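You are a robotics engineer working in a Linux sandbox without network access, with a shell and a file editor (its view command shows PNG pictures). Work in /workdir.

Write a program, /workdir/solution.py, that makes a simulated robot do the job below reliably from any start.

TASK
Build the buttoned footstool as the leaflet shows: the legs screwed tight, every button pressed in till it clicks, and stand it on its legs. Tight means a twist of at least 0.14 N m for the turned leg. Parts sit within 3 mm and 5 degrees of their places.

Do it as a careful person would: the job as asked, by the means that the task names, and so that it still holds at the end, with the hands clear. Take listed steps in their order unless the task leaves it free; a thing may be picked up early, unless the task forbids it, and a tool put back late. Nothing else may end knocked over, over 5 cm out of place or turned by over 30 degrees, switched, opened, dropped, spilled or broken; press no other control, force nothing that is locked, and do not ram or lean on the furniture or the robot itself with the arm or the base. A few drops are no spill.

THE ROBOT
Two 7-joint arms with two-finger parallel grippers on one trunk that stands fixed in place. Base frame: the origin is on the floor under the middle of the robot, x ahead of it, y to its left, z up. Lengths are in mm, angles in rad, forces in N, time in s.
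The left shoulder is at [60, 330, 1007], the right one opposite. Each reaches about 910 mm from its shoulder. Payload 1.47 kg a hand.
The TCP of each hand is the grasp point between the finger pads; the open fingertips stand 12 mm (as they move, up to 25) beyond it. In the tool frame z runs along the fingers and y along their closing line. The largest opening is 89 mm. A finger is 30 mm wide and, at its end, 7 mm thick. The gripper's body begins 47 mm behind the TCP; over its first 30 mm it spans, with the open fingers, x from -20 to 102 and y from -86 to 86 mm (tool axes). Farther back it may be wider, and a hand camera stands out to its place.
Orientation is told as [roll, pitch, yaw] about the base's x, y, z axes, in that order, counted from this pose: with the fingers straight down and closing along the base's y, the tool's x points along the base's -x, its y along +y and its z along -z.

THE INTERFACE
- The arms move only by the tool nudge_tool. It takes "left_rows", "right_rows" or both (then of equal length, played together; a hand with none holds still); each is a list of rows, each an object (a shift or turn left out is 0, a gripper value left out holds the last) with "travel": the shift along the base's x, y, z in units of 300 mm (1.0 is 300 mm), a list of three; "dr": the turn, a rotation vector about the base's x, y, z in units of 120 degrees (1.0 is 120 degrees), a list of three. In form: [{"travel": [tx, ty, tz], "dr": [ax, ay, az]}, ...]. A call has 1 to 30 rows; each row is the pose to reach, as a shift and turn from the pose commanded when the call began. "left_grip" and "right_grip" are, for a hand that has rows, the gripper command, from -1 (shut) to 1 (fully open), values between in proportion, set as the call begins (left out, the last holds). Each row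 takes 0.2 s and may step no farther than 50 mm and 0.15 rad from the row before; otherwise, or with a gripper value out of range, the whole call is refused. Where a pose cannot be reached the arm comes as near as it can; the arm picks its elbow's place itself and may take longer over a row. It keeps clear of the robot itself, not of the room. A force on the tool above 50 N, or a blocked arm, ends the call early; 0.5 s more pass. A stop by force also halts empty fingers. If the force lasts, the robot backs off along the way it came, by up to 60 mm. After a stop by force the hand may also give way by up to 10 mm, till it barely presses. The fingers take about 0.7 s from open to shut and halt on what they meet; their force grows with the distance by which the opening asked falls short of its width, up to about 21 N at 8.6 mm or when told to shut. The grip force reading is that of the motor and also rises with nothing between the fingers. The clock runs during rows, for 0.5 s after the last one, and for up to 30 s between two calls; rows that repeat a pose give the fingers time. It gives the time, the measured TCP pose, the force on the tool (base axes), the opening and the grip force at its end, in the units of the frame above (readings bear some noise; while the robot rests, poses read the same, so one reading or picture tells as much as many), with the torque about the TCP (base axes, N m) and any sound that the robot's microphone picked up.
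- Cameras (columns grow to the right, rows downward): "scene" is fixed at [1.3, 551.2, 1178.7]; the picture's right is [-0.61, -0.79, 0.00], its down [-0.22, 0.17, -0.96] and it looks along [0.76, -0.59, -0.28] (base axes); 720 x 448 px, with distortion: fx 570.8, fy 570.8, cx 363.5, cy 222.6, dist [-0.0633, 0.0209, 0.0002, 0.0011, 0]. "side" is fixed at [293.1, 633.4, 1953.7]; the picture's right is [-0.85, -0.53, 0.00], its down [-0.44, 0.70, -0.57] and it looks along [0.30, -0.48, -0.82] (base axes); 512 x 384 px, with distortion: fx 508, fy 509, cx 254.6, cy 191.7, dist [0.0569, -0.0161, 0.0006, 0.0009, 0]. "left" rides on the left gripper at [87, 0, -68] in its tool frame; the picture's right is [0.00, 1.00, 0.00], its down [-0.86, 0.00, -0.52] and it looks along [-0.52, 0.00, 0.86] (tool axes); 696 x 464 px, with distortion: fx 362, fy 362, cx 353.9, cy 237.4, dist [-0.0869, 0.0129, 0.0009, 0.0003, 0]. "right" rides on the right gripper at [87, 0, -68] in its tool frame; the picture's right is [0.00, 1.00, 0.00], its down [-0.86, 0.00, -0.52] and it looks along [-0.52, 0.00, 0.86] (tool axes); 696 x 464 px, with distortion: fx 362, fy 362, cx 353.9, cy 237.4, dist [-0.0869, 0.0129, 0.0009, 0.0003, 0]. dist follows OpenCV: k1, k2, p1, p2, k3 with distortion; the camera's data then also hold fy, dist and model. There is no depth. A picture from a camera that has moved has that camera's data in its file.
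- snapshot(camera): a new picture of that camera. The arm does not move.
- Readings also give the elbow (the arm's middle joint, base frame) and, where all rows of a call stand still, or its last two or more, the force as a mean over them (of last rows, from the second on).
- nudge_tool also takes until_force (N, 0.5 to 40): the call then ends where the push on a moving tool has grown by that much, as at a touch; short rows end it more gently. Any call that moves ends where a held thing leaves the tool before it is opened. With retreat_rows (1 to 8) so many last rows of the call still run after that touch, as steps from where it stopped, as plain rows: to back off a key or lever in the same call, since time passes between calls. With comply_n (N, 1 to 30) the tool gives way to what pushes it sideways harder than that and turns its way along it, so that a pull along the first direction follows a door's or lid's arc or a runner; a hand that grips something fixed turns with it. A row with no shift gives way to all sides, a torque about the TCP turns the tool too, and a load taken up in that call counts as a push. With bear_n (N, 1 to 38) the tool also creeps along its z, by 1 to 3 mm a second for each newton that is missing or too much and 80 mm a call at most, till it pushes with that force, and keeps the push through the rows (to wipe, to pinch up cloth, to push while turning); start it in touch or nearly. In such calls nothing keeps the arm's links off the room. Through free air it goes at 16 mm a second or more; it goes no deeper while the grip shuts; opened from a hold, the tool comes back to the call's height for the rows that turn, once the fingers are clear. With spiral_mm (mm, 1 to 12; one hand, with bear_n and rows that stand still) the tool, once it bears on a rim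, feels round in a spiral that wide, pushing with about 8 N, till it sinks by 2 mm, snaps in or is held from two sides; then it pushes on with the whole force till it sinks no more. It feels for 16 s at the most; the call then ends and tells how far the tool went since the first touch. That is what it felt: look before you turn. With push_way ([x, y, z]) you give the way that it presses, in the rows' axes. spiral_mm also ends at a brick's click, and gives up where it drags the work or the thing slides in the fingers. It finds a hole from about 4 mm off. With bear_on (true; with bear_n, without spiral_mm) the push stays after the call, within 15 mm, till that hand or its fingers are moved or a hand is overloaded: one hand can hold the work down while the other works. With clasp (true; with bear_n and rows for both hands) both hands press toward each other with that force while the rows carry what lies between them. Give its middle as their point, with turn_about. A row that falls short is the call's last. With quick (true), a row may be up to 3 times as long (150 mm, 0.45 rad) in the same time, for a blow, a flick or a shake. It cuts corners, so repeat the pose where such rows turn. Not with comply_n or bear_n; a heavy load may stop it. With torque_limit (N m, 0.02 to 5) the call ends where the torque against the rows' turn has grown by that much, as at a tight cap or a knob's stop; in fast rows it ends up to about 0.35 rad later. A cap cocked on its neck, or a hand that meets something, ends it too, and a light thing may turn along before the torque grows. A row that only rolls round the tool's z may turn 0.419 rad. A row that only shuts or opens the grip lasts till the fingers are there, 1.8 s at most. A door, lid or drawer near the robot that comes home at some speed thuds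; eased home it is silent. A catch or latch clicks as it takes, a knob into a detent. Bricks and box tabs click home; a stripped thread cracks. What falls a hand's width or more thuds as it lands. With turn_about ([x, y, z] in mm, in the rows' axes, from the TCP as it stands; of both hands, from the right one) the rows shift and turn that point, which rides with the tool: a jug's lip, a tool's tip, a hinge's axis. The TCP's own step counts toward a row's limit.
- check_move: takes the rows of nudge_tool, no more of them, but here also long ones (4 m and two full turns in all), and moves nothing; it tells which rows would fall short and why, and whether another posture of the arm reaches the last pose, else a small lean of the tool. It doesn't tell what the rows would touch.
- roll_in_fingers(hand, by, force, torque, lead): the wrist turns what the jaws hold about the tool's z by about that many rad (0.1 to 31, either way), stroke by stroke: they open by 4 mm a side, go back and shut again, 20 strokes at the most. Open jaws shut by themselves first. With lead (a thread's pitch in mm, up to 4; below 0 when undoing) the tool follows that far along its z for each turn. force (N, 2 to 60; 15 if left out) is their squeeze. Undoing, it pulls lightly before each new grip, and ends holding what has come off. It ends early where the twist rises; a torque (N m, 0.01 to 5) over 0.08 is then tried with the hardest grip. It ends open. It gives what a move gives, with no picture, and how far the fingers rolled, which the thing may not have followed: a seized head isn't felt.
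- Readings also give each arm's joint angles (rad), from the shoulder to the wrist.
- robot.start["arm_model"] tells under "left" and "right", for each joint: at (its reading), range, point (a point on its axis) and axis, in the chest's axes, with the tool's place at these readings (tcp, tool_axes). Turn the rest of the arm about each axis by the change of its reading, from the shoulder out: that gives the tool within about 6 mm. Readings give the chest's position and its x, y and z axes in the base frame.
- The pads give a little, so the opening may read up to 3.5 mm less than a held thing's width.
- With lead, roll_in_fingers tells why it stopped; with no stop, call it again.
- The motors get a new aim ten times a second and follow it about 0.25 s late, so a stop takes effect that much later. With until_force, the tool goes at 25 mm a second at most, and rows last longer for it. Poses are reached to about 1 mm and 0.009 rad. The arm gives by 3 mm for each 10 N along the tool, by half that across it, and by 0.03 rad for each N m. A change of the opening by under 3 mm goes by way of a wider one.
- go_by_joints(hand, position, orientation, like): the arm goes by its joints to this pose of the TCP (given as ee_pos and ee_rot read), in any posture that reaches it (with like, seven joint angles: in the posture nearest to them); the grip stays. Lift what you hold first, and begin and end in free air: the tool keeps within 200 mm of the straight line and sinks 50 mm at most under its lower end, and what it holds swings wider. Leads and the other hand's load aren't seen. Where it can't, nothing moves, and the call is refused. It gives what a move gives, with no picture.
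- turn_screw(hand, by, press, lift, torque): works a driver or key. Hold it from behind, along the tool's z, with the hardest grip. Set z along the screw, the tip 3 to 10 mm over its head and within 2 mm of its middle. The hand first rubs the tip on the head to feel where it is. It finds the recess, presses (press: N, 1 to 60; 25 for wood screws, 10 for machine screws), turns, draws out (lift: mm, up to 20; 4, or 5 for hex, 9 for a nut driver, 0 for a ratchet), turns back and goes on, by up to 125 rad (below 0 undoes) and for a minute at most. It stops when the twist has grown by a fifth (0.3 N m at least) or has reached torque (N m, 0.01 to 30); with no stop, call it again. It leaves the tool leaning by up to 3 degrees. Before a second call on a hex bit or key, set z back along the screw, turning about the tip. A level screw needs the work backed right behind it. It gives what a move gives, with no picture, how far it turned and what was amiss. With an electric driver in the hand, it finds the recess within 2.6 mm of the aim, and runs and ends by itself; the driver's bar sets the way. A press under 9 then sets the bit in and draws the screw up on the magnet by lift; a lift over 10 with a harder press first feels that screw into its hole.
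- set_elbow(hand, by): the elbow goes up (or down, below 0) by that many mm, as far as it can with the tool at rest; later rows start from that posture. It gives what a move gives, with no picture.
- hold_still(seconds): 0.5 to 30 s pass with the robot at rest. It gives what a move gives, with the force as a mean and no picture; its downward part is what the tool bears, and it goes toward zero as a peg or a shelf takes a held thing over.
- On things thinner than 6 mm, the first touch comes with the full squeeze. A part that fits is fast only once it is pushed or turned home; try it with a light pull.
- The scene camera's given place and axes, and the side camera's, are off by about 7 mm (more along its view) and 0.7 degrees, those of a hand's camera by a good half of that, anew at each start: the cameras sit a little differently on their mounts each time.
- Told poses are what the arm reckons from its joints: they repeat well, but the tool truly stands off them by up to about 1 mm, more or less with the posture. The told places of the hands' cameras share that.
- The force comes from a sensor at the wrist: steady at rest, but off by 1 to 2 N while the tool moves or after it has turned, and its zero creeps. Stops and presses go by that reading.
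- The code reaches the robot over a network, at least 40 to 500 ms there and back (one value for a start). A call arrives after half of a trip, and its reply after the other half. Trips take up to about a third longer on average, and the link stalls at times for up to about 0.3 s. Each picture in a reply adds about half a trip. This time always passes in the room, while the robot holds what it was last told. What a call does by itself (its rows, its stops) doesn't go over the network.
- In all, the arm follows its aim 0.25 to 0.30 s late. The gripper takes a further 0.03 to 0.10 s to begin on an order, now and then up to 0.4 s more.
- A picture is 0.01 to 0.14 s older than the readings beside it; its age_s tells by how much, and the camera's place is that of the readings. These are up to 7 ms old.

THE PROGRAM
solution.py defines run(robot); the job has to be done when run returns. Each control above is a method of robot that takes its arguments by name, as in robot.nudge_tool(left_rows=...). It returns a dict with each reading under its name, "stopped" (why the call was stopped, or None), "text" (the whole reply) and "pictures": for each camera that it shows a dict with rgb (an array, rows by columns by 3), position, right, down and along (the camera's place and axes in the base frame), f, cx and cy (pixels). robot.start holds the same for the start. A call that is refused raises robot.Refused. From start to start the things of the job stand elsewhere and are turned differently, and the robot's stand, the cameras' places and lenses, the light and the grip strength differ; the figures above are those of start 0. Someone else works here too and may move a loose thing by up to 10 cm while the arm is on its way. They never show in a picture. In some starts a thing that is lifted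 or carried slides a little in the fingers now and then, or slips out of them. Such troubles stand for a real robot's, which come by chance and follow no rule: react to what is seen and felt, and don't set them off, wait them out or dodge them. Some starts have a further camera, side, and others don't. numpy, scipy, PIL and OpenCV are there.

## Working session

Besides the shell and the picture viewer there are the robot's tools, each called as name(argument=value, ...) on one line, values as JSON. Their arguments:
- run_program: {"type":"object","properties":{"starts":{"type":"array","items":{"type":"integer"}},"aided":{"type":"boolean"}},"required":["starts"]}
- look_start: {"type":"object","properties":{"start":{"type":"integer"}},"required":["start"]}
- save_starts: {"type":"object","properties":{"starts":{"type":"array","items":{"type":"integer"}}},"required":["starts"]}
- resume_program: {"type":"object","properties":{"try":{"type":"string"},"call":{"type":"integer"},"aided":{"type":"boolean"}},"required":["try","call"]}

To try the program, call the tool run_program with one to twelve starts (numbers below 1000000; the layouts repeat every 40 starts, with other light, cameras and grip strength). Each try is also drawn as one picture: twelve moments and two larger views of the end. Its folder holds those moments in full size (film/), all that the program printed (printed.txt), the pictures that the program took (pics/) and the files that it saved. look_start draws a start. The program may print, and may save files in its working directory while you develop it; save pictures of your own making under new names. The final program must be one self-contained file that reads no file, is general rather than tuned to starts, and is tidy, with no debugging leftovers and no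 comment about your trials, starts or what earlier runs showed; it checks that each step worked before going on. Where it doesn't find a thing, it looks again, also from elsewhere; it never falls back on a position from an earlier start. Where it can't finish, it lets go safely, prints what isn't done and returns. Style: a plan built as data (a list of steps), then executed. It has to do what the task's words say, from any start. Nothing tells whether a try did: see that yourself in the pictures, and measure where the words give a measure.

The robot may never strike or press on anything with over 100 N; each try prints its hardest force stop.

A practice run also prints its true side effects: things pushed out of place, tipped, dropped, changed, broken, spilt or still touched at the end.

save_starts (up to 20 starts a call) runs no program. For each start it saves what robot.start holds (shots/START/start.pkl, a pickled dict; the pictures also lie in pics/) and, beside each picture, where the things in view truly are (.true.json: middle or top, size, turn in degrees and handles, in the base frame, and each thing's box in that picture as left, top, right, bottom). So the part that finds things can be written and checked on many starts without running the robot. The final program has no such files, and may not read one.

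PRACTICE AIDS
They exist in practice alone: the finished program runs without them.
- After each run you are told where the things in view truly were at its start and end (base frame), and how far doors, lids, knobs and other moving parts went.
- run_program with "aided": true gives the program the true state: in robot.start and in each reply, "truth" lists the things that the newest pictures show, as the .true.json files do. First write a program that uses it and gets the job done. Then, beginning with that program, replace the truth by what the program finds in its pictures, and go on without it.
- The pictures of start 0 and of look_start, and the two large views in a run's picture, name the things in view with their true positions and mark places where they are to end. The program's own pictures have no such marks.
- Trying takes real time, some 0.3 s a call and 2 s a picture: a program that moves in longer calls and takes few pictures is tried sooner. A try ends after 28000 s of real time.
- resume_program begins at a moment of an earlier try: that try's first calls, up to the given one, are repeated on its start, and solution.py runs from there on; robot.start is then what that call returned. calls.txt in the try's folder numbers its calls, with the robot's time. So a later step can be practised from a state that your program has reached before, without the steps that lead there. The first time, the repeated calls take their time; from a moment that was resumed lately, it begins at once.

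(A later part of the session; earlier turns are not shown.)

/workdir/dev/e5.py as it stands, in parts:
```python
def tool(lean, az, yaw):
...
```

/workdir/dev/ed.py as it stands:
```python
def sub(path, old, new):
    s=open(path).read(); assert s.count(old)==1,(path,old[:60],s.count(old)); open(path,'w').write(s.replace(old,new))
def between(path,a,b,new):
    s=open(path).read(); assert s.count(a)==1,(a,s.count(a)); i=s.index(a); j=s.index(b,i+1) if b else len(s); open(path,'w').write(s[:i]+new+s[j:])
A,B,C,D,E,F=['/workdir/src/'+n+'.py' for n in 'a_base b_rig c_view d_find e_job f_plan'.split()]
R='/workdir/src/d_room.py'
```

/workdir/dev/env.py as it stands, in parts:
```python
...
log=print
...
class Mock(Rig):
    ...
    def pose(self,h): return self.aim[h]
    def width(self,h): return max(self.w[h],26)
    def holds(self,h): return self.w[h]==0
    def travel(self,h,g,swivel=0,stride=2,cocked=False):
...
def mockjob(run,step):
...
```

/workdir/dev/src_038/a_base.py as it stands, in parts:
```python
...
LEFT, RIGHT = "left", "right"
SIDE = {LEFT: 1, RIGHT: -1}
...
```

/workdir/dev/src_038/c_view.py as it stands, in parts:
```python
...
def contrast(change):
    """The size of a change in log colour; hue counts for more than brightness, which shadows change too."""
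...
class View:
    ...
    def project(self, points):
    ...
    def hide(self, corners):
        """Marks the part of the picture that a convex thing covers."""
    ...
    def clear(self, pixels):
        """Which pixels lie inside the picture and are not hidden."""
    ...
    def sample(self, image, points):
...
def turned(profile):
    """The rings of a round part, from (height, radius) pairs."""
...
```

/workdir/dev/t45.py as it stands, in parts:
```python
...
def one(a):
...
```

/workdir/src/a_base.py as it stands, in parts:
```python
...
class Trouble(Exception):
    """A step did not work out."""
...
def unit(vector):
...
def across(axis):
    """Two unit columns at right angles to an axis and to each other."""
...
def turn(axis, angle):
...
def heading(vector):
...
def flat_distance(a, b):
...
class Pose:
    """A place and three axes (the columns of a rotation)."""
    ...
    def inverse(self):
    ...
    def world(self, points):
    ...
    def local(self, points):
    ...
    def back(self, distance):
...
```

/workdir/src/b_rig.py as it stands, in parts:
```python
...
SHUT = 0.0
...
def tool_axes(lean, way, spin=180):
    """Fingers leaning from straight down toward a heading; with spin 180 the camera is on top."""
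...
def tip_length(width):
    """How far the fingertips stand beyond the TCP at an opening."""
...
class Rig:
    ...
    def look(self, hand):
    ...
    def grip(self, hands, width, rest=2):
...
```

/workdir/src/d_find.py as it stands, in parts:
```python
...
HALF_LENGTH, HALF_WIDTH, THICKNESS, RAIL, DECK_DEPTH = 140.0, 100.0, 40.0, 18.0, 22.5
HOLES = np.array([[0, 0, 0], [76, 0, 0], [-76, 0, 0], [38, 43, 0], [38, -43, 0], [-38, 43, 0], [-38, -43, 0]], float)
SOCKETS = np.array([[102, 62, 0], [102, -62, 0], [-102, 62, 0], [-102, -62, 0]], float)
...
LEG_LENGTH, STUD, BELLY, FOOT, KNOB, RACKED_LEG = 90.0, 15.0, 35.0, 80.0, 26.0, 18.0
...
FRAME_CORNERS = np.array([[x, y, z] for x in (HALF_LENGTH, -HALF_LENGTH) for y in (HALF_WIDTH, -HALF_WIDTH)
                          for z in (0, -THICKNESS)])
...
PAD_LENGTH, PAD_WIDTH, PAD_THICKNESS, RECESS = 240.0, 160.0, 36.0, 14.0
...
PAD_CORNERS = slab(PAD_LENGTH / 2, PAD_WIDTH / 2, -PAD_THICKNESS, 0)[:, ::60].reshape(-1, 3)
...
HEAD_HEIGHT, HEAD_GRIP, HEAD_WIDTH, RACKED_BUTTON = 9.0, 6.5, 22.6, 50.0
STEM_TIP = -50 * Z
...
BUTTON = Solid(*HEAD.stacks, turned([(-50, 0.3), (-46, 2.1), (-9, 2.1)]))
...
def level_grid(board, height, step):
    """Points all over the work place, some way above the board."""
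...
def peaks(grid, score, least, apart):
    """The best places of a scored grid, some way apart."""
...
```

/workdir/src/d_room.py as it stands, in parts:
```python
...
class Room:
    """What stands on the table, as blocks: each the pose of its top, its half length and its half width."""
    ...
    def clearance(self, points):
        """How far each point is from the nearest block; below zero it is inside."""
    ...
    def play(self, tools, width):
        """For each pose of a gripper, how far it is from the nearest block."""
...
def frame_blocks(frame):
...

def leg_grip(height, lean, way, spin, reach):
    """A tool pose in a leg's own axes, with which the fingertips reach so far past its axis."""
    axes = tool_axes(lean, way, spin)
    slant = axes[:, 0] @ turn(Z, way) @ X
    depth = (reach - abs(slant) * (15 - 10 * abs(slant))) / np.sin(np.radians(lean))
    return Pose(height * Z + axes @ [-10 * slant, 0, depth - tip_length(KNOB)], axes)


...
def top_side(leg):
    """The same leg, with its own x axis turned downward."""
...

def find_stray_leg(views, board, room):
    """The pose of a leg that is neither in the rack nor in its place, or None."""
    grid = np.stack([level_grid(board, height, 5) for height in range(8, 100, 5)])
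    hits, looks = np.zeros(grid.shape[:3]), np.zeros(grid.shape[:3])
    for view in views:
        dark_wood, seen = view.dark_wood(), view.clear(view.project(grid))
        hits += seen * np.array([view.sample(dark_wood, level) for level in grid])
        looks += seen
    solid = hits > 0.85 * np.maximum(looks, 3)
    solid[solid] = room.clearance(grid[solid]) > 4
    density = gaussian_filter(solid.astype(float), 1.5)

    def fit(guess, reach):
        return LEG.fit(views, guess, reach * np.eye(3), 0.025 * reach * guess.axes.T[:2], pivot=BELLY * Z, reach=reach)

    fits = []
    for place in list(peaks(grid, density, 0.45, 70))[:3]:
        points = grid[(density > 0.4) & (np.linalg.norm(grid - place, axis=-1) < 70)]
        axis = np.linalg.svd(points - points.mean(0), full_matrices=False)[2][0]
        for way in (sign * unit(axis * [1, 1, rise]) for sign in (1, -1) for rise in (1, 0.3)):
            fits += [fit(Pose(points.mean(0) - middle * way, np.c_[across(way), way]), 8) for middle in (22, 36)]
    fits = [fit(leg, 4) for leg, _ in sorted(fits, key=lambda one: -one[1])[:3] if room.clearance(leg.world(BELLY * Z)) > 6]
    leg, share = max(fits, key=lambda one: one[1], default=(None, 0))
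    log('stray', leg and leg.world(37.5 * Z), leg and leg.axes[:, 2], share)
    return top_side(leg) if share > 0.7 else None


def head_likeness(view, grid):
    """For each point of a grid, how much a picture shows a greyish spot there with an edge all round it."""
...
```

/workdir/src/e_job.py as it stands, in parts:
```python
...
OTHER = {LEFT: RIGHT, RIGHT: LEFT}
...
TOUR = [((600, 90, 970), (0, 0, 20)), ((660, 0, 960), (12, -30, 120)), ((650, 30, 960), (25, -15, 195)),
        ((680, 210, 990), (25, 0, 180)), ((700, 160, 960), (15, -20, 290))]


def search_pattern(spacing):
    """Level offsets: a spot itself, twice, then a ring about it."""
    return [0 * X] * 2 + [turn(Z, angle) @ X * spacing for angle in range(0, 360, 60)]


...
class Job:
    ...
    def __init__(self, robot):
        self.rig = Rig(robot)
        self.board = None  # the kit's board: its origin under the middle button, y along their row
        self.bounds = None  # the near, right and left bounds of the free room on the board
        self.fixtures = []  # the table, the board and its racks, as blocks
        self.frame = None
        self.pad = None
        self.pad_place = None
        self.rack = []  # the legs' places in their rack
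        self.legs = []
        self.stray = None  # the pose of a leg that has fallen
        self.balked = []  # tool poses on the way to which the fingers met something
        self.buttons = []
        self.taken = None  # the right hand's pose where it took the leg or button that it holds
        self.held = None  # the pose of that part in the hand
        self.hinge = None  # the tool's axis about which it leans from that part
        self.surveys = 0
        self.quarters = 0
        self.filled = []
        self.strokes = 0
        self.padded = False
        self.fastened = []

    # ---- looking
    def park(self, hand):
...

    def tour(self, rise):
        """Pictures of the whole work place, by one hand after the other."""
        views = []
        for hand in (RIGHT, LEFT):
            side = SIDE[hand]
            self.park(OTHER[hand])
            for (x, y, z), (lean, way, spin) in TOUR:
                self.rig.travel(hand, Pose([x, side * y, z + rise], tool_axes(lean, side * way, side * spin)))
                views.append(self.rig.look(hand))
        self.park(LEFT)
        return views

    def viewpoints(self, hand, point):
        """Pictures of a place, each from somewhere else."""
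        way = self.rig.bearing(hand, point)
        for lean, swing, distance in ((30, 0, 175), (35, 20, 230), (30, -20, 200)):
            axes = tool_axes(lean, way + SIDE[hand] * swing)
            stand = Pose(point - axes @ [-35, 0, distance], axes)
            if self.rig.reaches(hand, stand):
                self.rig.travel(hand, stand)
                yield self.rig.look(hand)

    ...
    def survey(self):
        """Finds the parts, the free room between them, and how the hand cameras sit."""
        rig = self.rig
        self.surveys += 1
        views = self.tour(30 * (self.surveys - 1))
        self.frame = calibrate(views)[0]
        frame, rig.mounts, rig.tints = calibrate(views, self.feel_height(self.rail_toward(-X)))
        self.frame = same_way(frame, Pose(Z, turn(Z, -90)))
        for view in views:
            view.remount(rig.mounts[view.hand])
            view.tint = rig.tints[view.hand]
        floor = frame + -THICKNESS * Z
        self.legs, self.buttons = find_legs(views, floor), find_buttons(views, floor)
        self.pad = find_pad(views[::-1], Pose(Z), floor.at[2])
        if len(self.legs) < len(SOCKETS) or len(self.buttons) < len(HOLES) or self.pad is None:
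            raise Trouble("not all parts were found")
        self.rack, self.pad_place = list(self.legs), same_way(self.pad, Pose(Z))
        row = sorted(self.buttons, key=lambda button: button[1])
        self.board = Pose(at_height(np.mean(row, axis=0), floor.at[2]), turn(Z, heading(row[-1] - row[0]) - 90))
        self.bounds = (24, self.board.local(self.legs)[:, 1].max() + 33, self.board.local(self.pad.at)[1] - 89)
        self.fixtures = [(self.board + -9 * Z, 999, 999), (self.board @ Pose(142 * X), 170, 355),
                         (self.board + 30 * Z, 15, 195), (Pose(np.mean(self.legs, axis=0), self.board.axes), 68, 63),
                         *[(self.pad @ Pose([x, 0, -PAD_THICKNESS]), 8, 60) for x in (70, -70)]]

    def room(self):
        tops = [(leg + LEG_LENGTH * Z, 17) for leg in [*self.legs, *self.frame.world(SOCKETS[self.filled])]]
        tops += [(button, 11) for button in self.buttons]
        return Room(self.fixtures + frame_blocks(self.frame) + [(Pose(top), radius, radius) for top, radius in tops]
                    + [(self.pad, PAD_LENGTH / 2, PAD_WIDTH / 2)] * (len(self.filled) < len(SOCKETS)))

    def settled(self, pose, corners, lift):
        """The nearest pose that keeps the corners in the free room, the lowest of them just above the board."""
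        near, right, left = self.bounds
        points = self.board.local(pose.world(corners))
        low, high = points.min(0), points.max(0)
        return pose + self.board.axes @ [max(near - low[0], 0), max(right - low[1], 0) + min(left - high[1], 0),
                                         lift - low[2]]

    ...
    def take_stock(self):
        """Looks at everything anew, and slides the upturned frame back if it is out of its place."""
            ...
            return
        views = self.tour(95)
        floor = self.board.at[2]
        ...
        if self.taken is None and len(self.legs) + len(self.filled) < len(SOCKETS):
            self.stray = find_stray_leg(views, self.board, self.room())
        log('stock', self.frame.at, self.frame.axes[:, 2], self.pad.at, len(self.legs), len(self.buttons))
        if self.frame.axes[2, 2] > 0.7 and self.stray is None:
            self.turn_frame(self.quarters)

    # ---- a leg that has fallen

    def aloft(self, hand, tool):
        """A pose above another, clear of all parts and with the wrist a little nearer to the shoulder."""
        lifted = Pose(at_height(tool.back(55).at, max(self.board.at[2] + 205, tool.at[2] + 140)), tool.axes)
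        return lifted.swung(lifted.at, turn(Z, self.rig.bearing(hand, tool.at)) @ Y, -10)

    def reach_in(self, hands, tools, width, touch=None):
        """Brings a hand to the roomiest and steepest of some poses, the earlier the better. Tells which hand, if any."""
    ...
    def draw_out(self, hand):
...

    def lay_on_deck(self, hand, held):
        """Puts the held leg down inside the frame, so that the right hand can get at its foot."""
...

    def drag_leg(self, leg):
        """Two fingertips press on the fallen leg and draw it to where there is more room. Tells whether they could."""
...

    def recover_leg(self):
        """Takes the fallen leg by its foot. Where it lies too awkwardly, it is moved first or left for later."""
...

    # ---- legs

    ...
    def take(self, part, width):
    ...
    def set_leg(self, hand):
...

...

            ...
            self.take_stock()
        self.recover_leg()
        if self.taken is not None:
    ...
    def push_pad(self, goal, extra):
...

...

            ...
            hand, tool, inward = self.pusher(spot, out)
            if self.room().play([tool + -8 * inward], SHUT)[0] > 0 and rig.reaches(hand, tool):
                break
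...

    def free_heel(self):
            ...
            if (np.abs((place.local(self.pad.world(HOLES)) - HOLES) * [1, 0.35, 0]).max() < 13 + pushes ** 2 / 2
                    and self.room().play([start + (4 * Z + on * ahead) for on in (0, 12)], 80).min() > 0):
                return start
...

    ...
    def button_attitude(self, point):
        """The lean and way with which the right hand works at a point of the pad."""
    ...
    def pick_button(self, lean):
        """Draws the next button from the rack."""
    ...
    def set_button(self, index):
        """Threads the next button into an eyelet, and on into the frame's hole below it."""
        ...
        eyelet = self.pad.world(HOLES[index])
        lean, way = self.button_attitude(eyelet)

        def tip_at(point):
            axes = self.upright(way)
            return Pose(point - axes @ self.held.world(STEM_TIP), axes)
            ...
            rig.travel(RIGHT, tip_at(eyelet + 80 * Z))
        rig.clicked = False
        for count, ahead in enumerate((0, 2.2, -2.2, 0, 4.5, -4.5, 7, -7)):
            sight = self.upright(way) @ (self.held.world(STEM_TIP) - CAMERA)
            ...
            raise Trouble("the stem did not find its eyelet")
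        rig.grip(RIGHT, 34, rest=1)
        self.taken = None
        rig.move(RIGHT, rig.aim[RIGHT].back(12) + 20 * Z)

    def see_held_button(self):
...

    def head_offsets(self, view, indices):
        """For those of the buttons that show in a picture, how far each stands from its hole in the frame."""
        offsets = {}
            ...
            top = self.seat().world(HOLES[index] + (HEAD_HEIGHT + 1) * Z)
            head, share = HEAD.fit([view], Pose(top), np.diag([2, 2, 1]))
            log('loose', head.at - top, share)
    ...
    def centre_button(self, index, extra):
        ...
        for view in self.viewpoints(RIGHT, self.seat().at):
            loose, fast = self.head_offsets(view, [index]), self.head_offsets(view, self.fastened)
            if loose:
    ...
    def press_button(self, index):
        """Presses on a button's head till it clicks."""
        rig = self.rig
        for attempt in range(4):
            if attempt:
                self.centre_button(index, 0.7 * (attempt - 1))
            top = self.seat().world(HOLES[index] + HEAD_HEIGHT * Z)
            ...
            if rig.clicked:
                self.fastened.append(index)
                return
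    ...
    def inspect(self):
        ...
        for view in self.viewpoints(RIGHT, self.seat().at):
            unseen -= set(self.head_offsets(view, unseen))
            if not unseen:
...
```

```bash
cd /workdir && python3 - <<'EOF'
import sys; sys.path.insert(0,'dev')
from ed import *
between(R,"def find_stray_button(",None,'''def stem_ways(views, head, room):
    """The two ways from a button's head in which the pictures most show a thin rod."""
    ways = np.vstack([turned([(np.cos(tilt), np.sin(tilt))])[0] for tilt in np.linspace(0, np.pi, 40)])
    points = head + ways[:, None] * np.arange(18, 42, 3)[:, None]
    marks = 0
    for view in views:
        aside = np.cross(points - view.origin, ways[:, None])
        aside *= 4.5 / np.linalg.norm(aside, axis=-1, keepdims=True)
        smooth = cv2.GaussianBlur(view.log, (0, 0), 1.5)
        left, middle, right = (view.sample(smooth, points + side * aside) for side in (1, 0, -1))
        rod = np.minimum(contrast(middle - left), contrast(middle - right)) - contrast(left - right) / 2
        marks += np.clip(rod, 0, 0.15) * view.clear(view.project(points))
    merit = np.sqrt(marks * (room.clearance(points) > -3)).sum(1)
    return ways[merit.argmax()], ways[(merit * (ways @ ways[merit.argmax()] < 0.8)).argmax()]


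def find_stray_button(views, board, room, heights):
    """The pose of a fallen button whose head is at one of some heights above the board, or None."""
    grid = np.stack([level_grid(board, height, 4)[48:, 25:-25] for height in heights])
    flat = grid.reshape(-1, *grid.shape[2:])
    looks = np.maximum(sum(view.clear(view.project(flat)) for view in views), 4)
    score = gaussian_filter((sum(head_likeness(view, flat) for view in views) / looks).reshape(grid.shape[:3]), 0.6)

    def fit(head, way, reach):
        guess = Pose(head - 5 * way, np.c_[across(-way), -way])
        return BUTTON.fit(views, guess, reach * np.eye(3), 0.1 * across(way).T, -5 * Z, reach)

    fits = []
    for head in list(peaks(grid, score * (room.clearance(grid) > 1), 0.05, 25))[:4]:
        ways = [Z]
        for reach in (4, 3):
            button, share = max((fit(head, way, reach) for way in [*ways, *stem_ways(views, head, room)]), key=lambda one: one[1])
            head, ways = button.world(-5 * Z), [-button.axes[:, 2]]
        fits.append((button, share * (room.clearance(head) > 1)))
    log('buttons', fits and [(one[0].world(-25 * Z), one[0].axes[2, 2], one[1]) for one in fits])
    button, share = max(fits, key=lambda one: one[1], default=(None, 0))
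    return top_side(button) if share > 0.62 else None


''')
EOF
OMP_NUM_THREADS=1 python3 dev/t45.py
```

```text
121 0 t10 FALSE[-24. 209.  25.] 0.51 e34; MISS[-28. 234.   3.]65 MISS[ 65. -78.   7.]76
121 1 t10 180/180 s0.99 e1.2; 179/180 s0.94 e1.1; 64/65 s0.84 e0.6; FALSE[231. 213.  16.] 0.63 e259; 6/3 s0.00 e2.6; MISS[ 65. -78.   7.]76
123 0 t11 42/42 s0.92 e2.8;
123 1 t10 42/42 s0.91 e2.4; 180/180 s0.84 e1.6; 84/71 s0.55 e2.8;
124 0 t11 75/76 s0.98 e0.4; 180/180 s0.92 e0.7; MISS[46. 63. 25.]180
126 0 t12 179/180 s0.97 e2.2; 78/76 s0.88 e2.3; MISS[-2. -9. 49.]51
126 1 t11 179/180 s0.97 e2.0; 44/44 s0.90 e1.7; 76/76 s0.89 e2.3; 79/76 s0.84 e2.2; FALSE[235. 216.   4.] 0.67 e247; MISS[85. 20.  8.]76 MISS[  30. -131.    8.]76
129 0 t11 74/76 s0.90 e2.0; 75/76 s0.90 e1.0; FALSE[ 51. 108. 127.] 0.55 e103; MISS[110. -76.   7.]76
130 0 t12 179/180 s0.94 e0.4; 77/76 s0.92 e1.1; 179/180 s0.89 e1.0;
132 0 t12 180/180 s0.94 e1.6; MISS[43. 62.  7.]76
135 0 t11 31/31 s0.76 e1.7; 3/3 s0.00 e2.5;
135 1 t11 129/128 s0.90 e2.4; 30/31 s0.74 e1.4; MISS[  3. -73.  37.]76
136 0 t13 180/180 s0.96 e0.3; MISS[-66. -98.  16.]180
138 0 t12 180/180 s0.96 e0.7; MISS[46. 68.  7.]76 MISS[98. 22.  7.]76
138 1 t12 180/180 s0.98 e1.2; 180/180 s0.97 e0.8; 180/180 s0.97 e0.6; FALSE[249. 219.  10.] 0.50 e249; MISS[46. 68.  7.]76 MISS[98. 22.  7.]76 MISS[  42. -115.    7.]76
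```

```bash
cd /workdir && python3 - <<'EOF'
import sys; sys.path.insert(0,'dev')
from ed import *
sub(R,"share * (room.clearance(head) > 1)","share * (room.clearance(head) > 2)")
sub(R,"if share > 0.62 else None","if share > 0.7 else None")
between(R,"def leg_grip(","def find_stray_leg(",'''def side_grip(height, lean, way, spin, reach):
    """A tool pose in a round part's own axes, with which the fingertips reach so far past its axis."""
    axes = tool_axes(lean, way, spin)
    slant = axes[:, 0] @ turn(Z, way) @ X
    depth = (reach - abs(slant) * (15 - 10 * abs(slant))) / np.sin(np.radians(lean))
    return Pose(height * Z + axes @ [-10 * slant, 0, depth - tip_length(KNOB)], axes)


def grips_round(part, height, leans, reaches, spins=(180, 0)):
    return [part @ side_grip(height, lean, way, spin, reach)
            for reach in reaches for lean in leans for spin in spins for way in range(0, 360, 12)]


def top_side(part):
    """The same round part, with its own x axis turned downward."""
    side = unit(np.cross(Z + 1e-6 * X, part.axes[:, 2]))
    return Pose(part.at, np.c_[np.cross(side, part.axes[:, 2]), side, part.axes[:, 2]])


''')
sub(E,'''((700, 160, 960), (15, -20, 290))]
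''','''((700, 160, 960), (15, -20, 290))]
LOW_TOUR = [((535, 165, 920), (8, 0, 20)), ((535, 55, 920), (8, 0, 10))]

# Grips on a fallen part, as the opening and the arguments of grips_round. With the first, the part can be set in.
LEG_GRIPS = [(35, FOOT, [24, 48], [14, 11]), (40, BELLY, [80, 95, 60, 112], [10, 7]), (32, FOOT, [80, 95, 60, 112], [8])]
BUTTON_GRIPS = [(33, -HEAD_GRIP, [30, 36], [9, 8], [0]), (31, -HEAD_GRIP, [76, 60, 92, 45], [8, 6]), (18, -33, [129, 110], [9])]
''')
between(E,"    def tour(self, rise):","    def viewpoints(",'''    def tour(self, stations, rise=0):
        """Pictures of the work place, by one hand after the other."""
        views = []
        for hand in (RIGHT, LEFT):
            side = SIDE[hand]
            self.park(OTHER[hand])
            for (x, y, z), (lean, way, spin) in stations:
                self.rig.travel(hand, Pose([x, side * y, z + rise], tool_axes(lean, side * way, side * spin)))
                views.append(self.rig.look(hand))
        self.park(LEFT)
        return views

''')
sub(E,"self.tour(30 * (self.surveys - 1))","self.tour(TOUR, 30 * (self.surveys - 1))")
sub(E,"self.tour(95)","self.tour(TOUR, 95)")
sub(E,"# the pose of a leg that has fallen","# the pose of a leg or button that has fallen")
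sub(E,"""        self.fastened = []
""","""        self.threaded = set()  # the eyelets that have a button
        self.fastened = set()
""")
sub(E,"self.fastened.append(index)","self.fastened.add(index)")
between(E,"    def room(self):","    def settled(",'''    def room(self, with_pad=True):
        tops = [(leg + LEG_LENGTH * Z, 17) for leg in [*self.legs, *self.frame.world(SOCKETS[self.filled])]]
        tops += [(button, 11) for button in self.buttons]
        tops += [(self.pad.world(HOLES[index] + HEAD_HEIGHT * Z), 11) for index in self.threaded if with_pad]
        return Room(self.fixtures + frame_blocks(self.frame) + [(Pose(top), radius, radius) for top, radius in tops]
                    + [(self.pad, PAD_LENGTH / 2, PAD_WIDTH / 2)] * with_pad)

''')
sub(E,"""[*self.legs, *self.frame.world(SOCKETS[self.filled])]]
        tops += [(button""","""self.legs]
        tops += [(foot, 17) for foot in self.frame.world(SOCKETS[self.filled] + LEG_LENGTH * Z)]
        tops += [(button""")
sub(E,"self.room().play([tool + -8 * inward]","self.room(with_pad=False).play([tool + -8 * inward]")
sub(E,"self.room().play([start + (4","self.room(with_pad=False).play([start + (4")
sub(E,"""            self.stray = find_stray_leg(views, self.board, self.room())
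""","""            self.stray = find_stray_leg(views, self.board, self.room())
        if self.padded:
            self.count_buttons(views)
""")
sub(E,"""    # ---- a leg that has fallen
""",'''    def count_buttons(self, views):
        """Sees which eyelets have a button. One that is missing is looked for on the stool, then beside it."""
        self.threaded = self.fastened | set(self.head_offsets(views, range(len(HOLES))))
        if self.taken is None and len(self.buttons) + len(self.threaded) < len(HOLES):
            self.stray = find_stray_button(views, self.board, self.room(), range(132, 196, 4))
            if self.stray is None:
                views = views + self.tour(LOW_TOUR)
                for view in views:
                    view.hide(np.vstack([self.frame.world(FRAME_CORNERS), self.pad.world(PAD_CORNERS)]))
                self.stray = find_stray_button(views, self.board, self.room(), range(-8, 80, 4))

    # ---- a leg or button that has fallen
''')
sub(E,"max(self.board.at[2] + 205, tool.at[2] + 140)","max(self.frame.at[2] + 165, tool.at[2] + 140)")
between(E,"    def lay_on_deck(","    def drag_leg(",'''    def leg_beds(self):
        """Poses in which a leg can lie inside the frame: those where the right hand can get at its foot, and all."""
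        room = self.room()
        spots = sorted(self.frame.world([[x, y, 16 - DECK_DEPTH] for x in range(-60, 61, 15) for y in range(-45, 46, 15)]),
                       key=lambda spot: flat_distance(spot, self.rig.arms[RIGHT].shoulder))
        legs = [top_side(Pose(spot, turn(Z, way) @ turn(Y, -93.5)) @ Pose(-BELLY * Z))
                for way in (60, 45, 75, -15, 0, 95, -45) for spot in spots]
        legs = [leg for leg in legs if room.clearance(leg.world([[0, y, z] for y in (12, -12) for z in (-STUD, FOOT)])).min() > 12]
        plays = room.play([leg @ side_grip(FOOT, 48, 0, 0, 5) for leg in legs], 36)
        return [leg for leg, play in zip(legs, plays) if play > 6], legs

    def button_beds(self):
        """Poses in which a button can lie on the pad, between the eyelets: pointing away from the right arm, and others."""
        def leeway(button):
            points = self.pad.local(button.world([[0, y, -HEAD_GRIP] for y in (-22, 0, 22)] + [STEM_TIP]))
            return min(flat_distance(points[:, None], HOLES).min(), ([PAD_LENGTH, PAD_WIDTH] - 2 * np.abs(points[1::2, :2])).min() / 2)

        spots = self.pad.world([[x, y, HEAD_WIDTH / 2] for x in range(-90, 91, 10) for y in range(-60, 21, 10)])
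        return [[max((Pose(spot, turn(Z, way) @ turn(Y, -88)) for spot in spots), key=leeway) for way in ways]
                for ways in ((45, 20, 70, 0, 90, 105, -20), (130, -50, 160, -90, -130, 180))]

    def lay_down(self, hand, held):
        """Puts a fallen part down where it is easier to take."""
        for beds in self.button_beds() if self.padded else self.leg_beds():
            tools = [bed @ Pose(0 * Z, turn(Z, roll)) @ held.inverse() for bed in beds for roll in range(0, 360, 12)]
            if self.reach_in([hand], tools, self.rig.width(hand) + 4, touch=2):
                self.rig.grip(hand, self.rig.width(hand) + 9)
                return
        raise Trouble("no place was found to lay the part down")

''')
between(E,"    def recover_leg(self):","    # ---- legs",'''    def recover(self, grips, width):
        """Takes the fallen part, ready to be set in. Where it lies too awkwardly, it is moved first or left for later."""
        rig = self.rig
        for _ in range(5):
            part, self.stray = self.stray, None
            if part is None:
                return
            for rank, (opening, *grip) in enumerate(grips):
                hand = self.reach_in([RIGHT, LEFT] if rank else [RIGHT], grips_round(part, *grip), opening)
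                if hand:
                    break
            if rank == 0:
                self.take(part, width)
                self.draw_out(RIGHT)
                return
            if hand:
                rig.grip(hand, SHUT)
                if not rig.holds(hand):
                    raise Trouble("the fingers missed the fallen part")
                held = rig.pose(hand).inverse() @ part
                self.draw_out(hand)
                self.lay_down(hand, held)
                self.draw_out(hand)
            elif self.padded or not self.drag_leg(part):
                return
            self.take_stock()

''')
sub(E,"self.recover_leg()","self.recover(LEG_GRIPS, KNOB)")
sub(E,"""        self.park(LEFT)
        if self.taken is None:
            self.pick_button(lean)
""","""        if self.taken is None and self.stray is None and not self.buttons:
            self.take_stock()
        if index in self.threaded:
            return
        self.recover(BUTTON_GRIPS, HEAD_WIDTH)
        self.park(LEFT)
        if self.taken is None:
            self.pick_button(lean)
""")
sub(E,"""        rig.clicked = False
        for count""","""        for count""")
sub(E,"""        lean, way = self.button_attitude(eyelet)

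""","""        lean, way = self.button_attitude(eyelet)
        rig.clicked = False

""")
sub(E,"""        rig.grip(RIGHT, 34, rest=1)
        self.taken = None
""","""        rig.grip(RIGHT, 34, rest=1)
        self.taken = None
        self.threaded.add(index)
""")
sub(E,'''def head_offsets(self, view, indices):
        """For those of the buttons that show in a picture,''','''def head_offsets(self, views, indices):
        """For those of the buttons that show in some pictures,''')
sub(E,"HEAD.fit([view], Pose(top), np.diag([2, 2, 1]))","HEAD.fit(views, Pose(top), np.diag([2, 2, 1]))")
sub(E,"self.head_offsets(view, [index]), self.head_offsets(view, self.fastened)","self.head_offsets([view], [index]), self.head_offsets([view], self.fastened)")
sub(E,"self.head_offsets(view, unseen)","self.head_offsets([view], unseen)")
sub(E,'''till it clicks."""
        rig = self.rig
''','''till it clicks."""
        rig = self.rig
        if index not in self.threaded:
            self.set_button(index)
''')
EOF
sed -i 's/job.rack=list(s1\[.legs.\]); job.balked=\[\]/job.rack=list(s1["legs"]); job.__dict__.setdefault("threaded",set(job.fastened)); job.fastened=set(job.fastened); job.balked=[]/' dev/env.py
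sed -i "s/        if not isinstance(self.pad_place, Pose).*/        self.fastened = set(self.fastened); self.threaded |= self.fastened/" dev/hook.py
cat > dev/t48.py <<'EOF'
exec(open('/workdir/dev/env.py').read())
log=lambda *a: print('     ',*a) if a[0]=='reach in' else None
Mock.travel=lambda self,h,g,*a,**k: self.aim.__setitem__(h,g)
Mock.width=lambda self,h: self.w[h] or self.ww
def case(name,p,tilt,way,racked,threaded):
    job=mockjob('040_start121',13); job.buttons=sorted(job.buttons,key=lambda b:b[1])[:racked]; job.threaded=set(threaded)
    b=Pose(job.board.world(p),turn(Z,way)@turn(Y,-tilt))@Pose(25*Z); job.stray=top_side(b); print(name,p,tilt,way); t0=time.time()
    job.rig.ww=4.2 if tilt>120 else 22.6
    ld=job.lay_down
    def lay(hand,held):
        ld(hand,held); q=job.rig.aim[hand].back(6)@held; w=heading(-q.axes[:,2]); print('      laid',job.pad.local(q.at),round(w))
        job._n=top_side(Pose(q.world(-6.5*Z),turn(Z,w)@turn(Y,-76))@Pose(6.5*Z)); job.rig.ww=22.6
    job.lay_down=lay; job.take_stock=lambda: setattr(job,'stray',job._n)
    try: job.recover(BUTTON_GRIPS,HEAD_WIDTH); print('   ->',job.taken is not None,round(time.time()-t0))
    except Trouble as e: print('   ->',e)
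case('pad down',[90,-58,177],180,0,4,[2,0])
case('pad down',[154,-117,177],180,0,1,[2,0,1,5])
case('strip down',[0,56,55],180,0,4,[2,0])
case('strip down',[5,-76,55],180,0,2,[2,0,1,5])
case('strip lie',[3,102,37],76,80,4,[2])
case('strip lie',[3,102,37],76,-100,4,[2])
case('pad lie',[131,-70,159],76,170,4,[2])
case('hole',[-10,-56,45],27,0,2,[2,0,1,5])
case('hole',[0,-46,45],27,-90,2,[2,0,1,5])
case('rim',[41,-63,148],44,110,2,[2,0,1,5])
case('near',[-21,129,22],31,170,5,[2])
case('table',[-58,-33,-5],71,190,2,[2])
EOF
python3 dev/t48.py
```

```text
pad down [90, -58, 177] 180 0
      reach in right [675.45 -69.64 961.05] [-0.24  0.74 -0.63] 18 [4.11]
      reach in right [691.93  25.78 949.68] [ 0.62 -0.22 -0.75] 8.2 [0.58]
      laid [-40.   20.   11.3] 160
   -> False 0
pad down [154, -117, 177] 180 0
      reach in right [ 731.49 -129.48  961.05] [ 0.08  0.77 -0.63] 18 [4.41]
      reach in right [691.93  25.78 949.68] [ 0.62 -0.22 -0.75] 8.2 [0.58]
      laid [-40.   20.   11.3] 160
   -> False 0
strip down [0, 56, 55] 180 0
      reach in right [566.64  48.37 839.05] [ 0.52  0.58 -0.63] 18 [8.58]
      reach in right [691.93  25.78 949.68] [ 0.62 -0.22 -0.75] 8.2 [0.58]
      laid [-40.   20.   11.3] 160
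   -> False 0
strip down [5, -76, 55] 180 0
      reach in right [565.69 -65.34 839.05] [ 0.76 -0.16 -0.63] 18 [5.89]
      reach in right [691.93  25.78 949.68] [ 0.62 -0.22 -0.75] 8.2 [0.58]
      laid [-40.   20.   11.3] 160
   -> False 0
strip lie [3, 102, 37] 76 80
   -> False 0
strip lie [3, 102, 37] 76 -100
      reach in left [582.26 133.25 833.48] [ 0.05 -0.54 -0.84] 31 [2.97]
      reach in left [685.24 -59.13 953.75] [ 0.64  0.23 -0.73] 26.6 [5.31]
      laid [ 30.  -20.   11.3] 20
      reach in right [690.24 -57.31 950.93] [ 0.6   0.22 -0.77] 33 [2.79]
   -> True 0
pad lie [131, -70, 159] 76 170
      reach in right [723.44 -65.62 950.11] [ 0.27 -0.05 -0.96] 31 [2.7]
      reach in right [ 663.87 -101.84  950.32] [-0.05 -0.05 -1.  ] 26.6 [4.64]
      laid [ 80.  -50.   11.3] 45
      reach in right [ 659.22 -106.49  950.93] [ 0.45  0.45 -0.77] 33 [2.79]
   -> True 0
hole [-10, -56, 45] 27 0
      reach in right [557.82 -33.34 840.21] [ 0.35 -0.5  -0.8 ] 33 [4.68]
   -> True 0
hole [0, -46, 45] 27 -90
      reach in right [567.55 -35.74 844.33] [ 0.37 -0.1  -0.92] 33 [6.78]
   -> True 0
rim [41, -63, 148] 44 110
      reach in right [623.04 -63.29 949.21] [-0.05  0.13 -0.99] 33 [3.38]
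   -> True 0
near [-21, 129, 22] 31 170
      reach in right [559.7  135.45 825.75] [-0.02  0.   -1.  ] 33 [3.51]
   -> True 0
table [-58, -33, -5] 71 190
      reach in right [533.93 -19.69 790.01] [ 0.11 -0.18 -0.98] 31 [1.57]
      reach in right [ 661.76 -103.95  952.83] [ 0.15  0.15 -0.98] 26.6 [5.54]
      laid [ 80.  -50.   11.3] 45
      reach in right [ 659.22 -106.49  950.93] [ 0.45  0.45 -0.77] 33 [2.79]
   -> True 0
```

```bash
cd /workdir && wc -l src/* && ls dev | head -100
```

```text
  103 src/a_base.py
  191 src/b_rig.py
  212 src/c_view.py
  278 src/d_find.py
  138 src/d_room.py
  893 src/e_job.py
   53 src/f_plan.py
 1868 total
ba.pkl
e1.py
e2.py
e3.py
e4.py
e5.py
ed.py
env.py
geo.py
hook.py
kin.py
lg.sh
lib0.py
mk.py
mont.py
shape.py
sol_017.py
src_017
src_020
src_027
src_031
src_036
src_038
stats.py
t1.py
t10.py
t11.py
t12.py
t13.py
t14.py
t15.py
t16.py
t17.py
t18.py
t19.py
t2.py
t20.py
t21.py
t22.py
t23.py
t24.py
t25.py
t26.py
t27.py
t28.py
t3.py
t4.py
t40.py
t41.py
t42.py
t43.py
t44.py
t45.py
t46.py
t47.py
t48.py
t5.py
t6.py
t7.py
t8.py
t9.py
tips.pkl
vis.py
x1.py
x10.py
x2.py
x3.py
x4.py
x5.py
x6.py
x7.py
x8.py
x9.py
```

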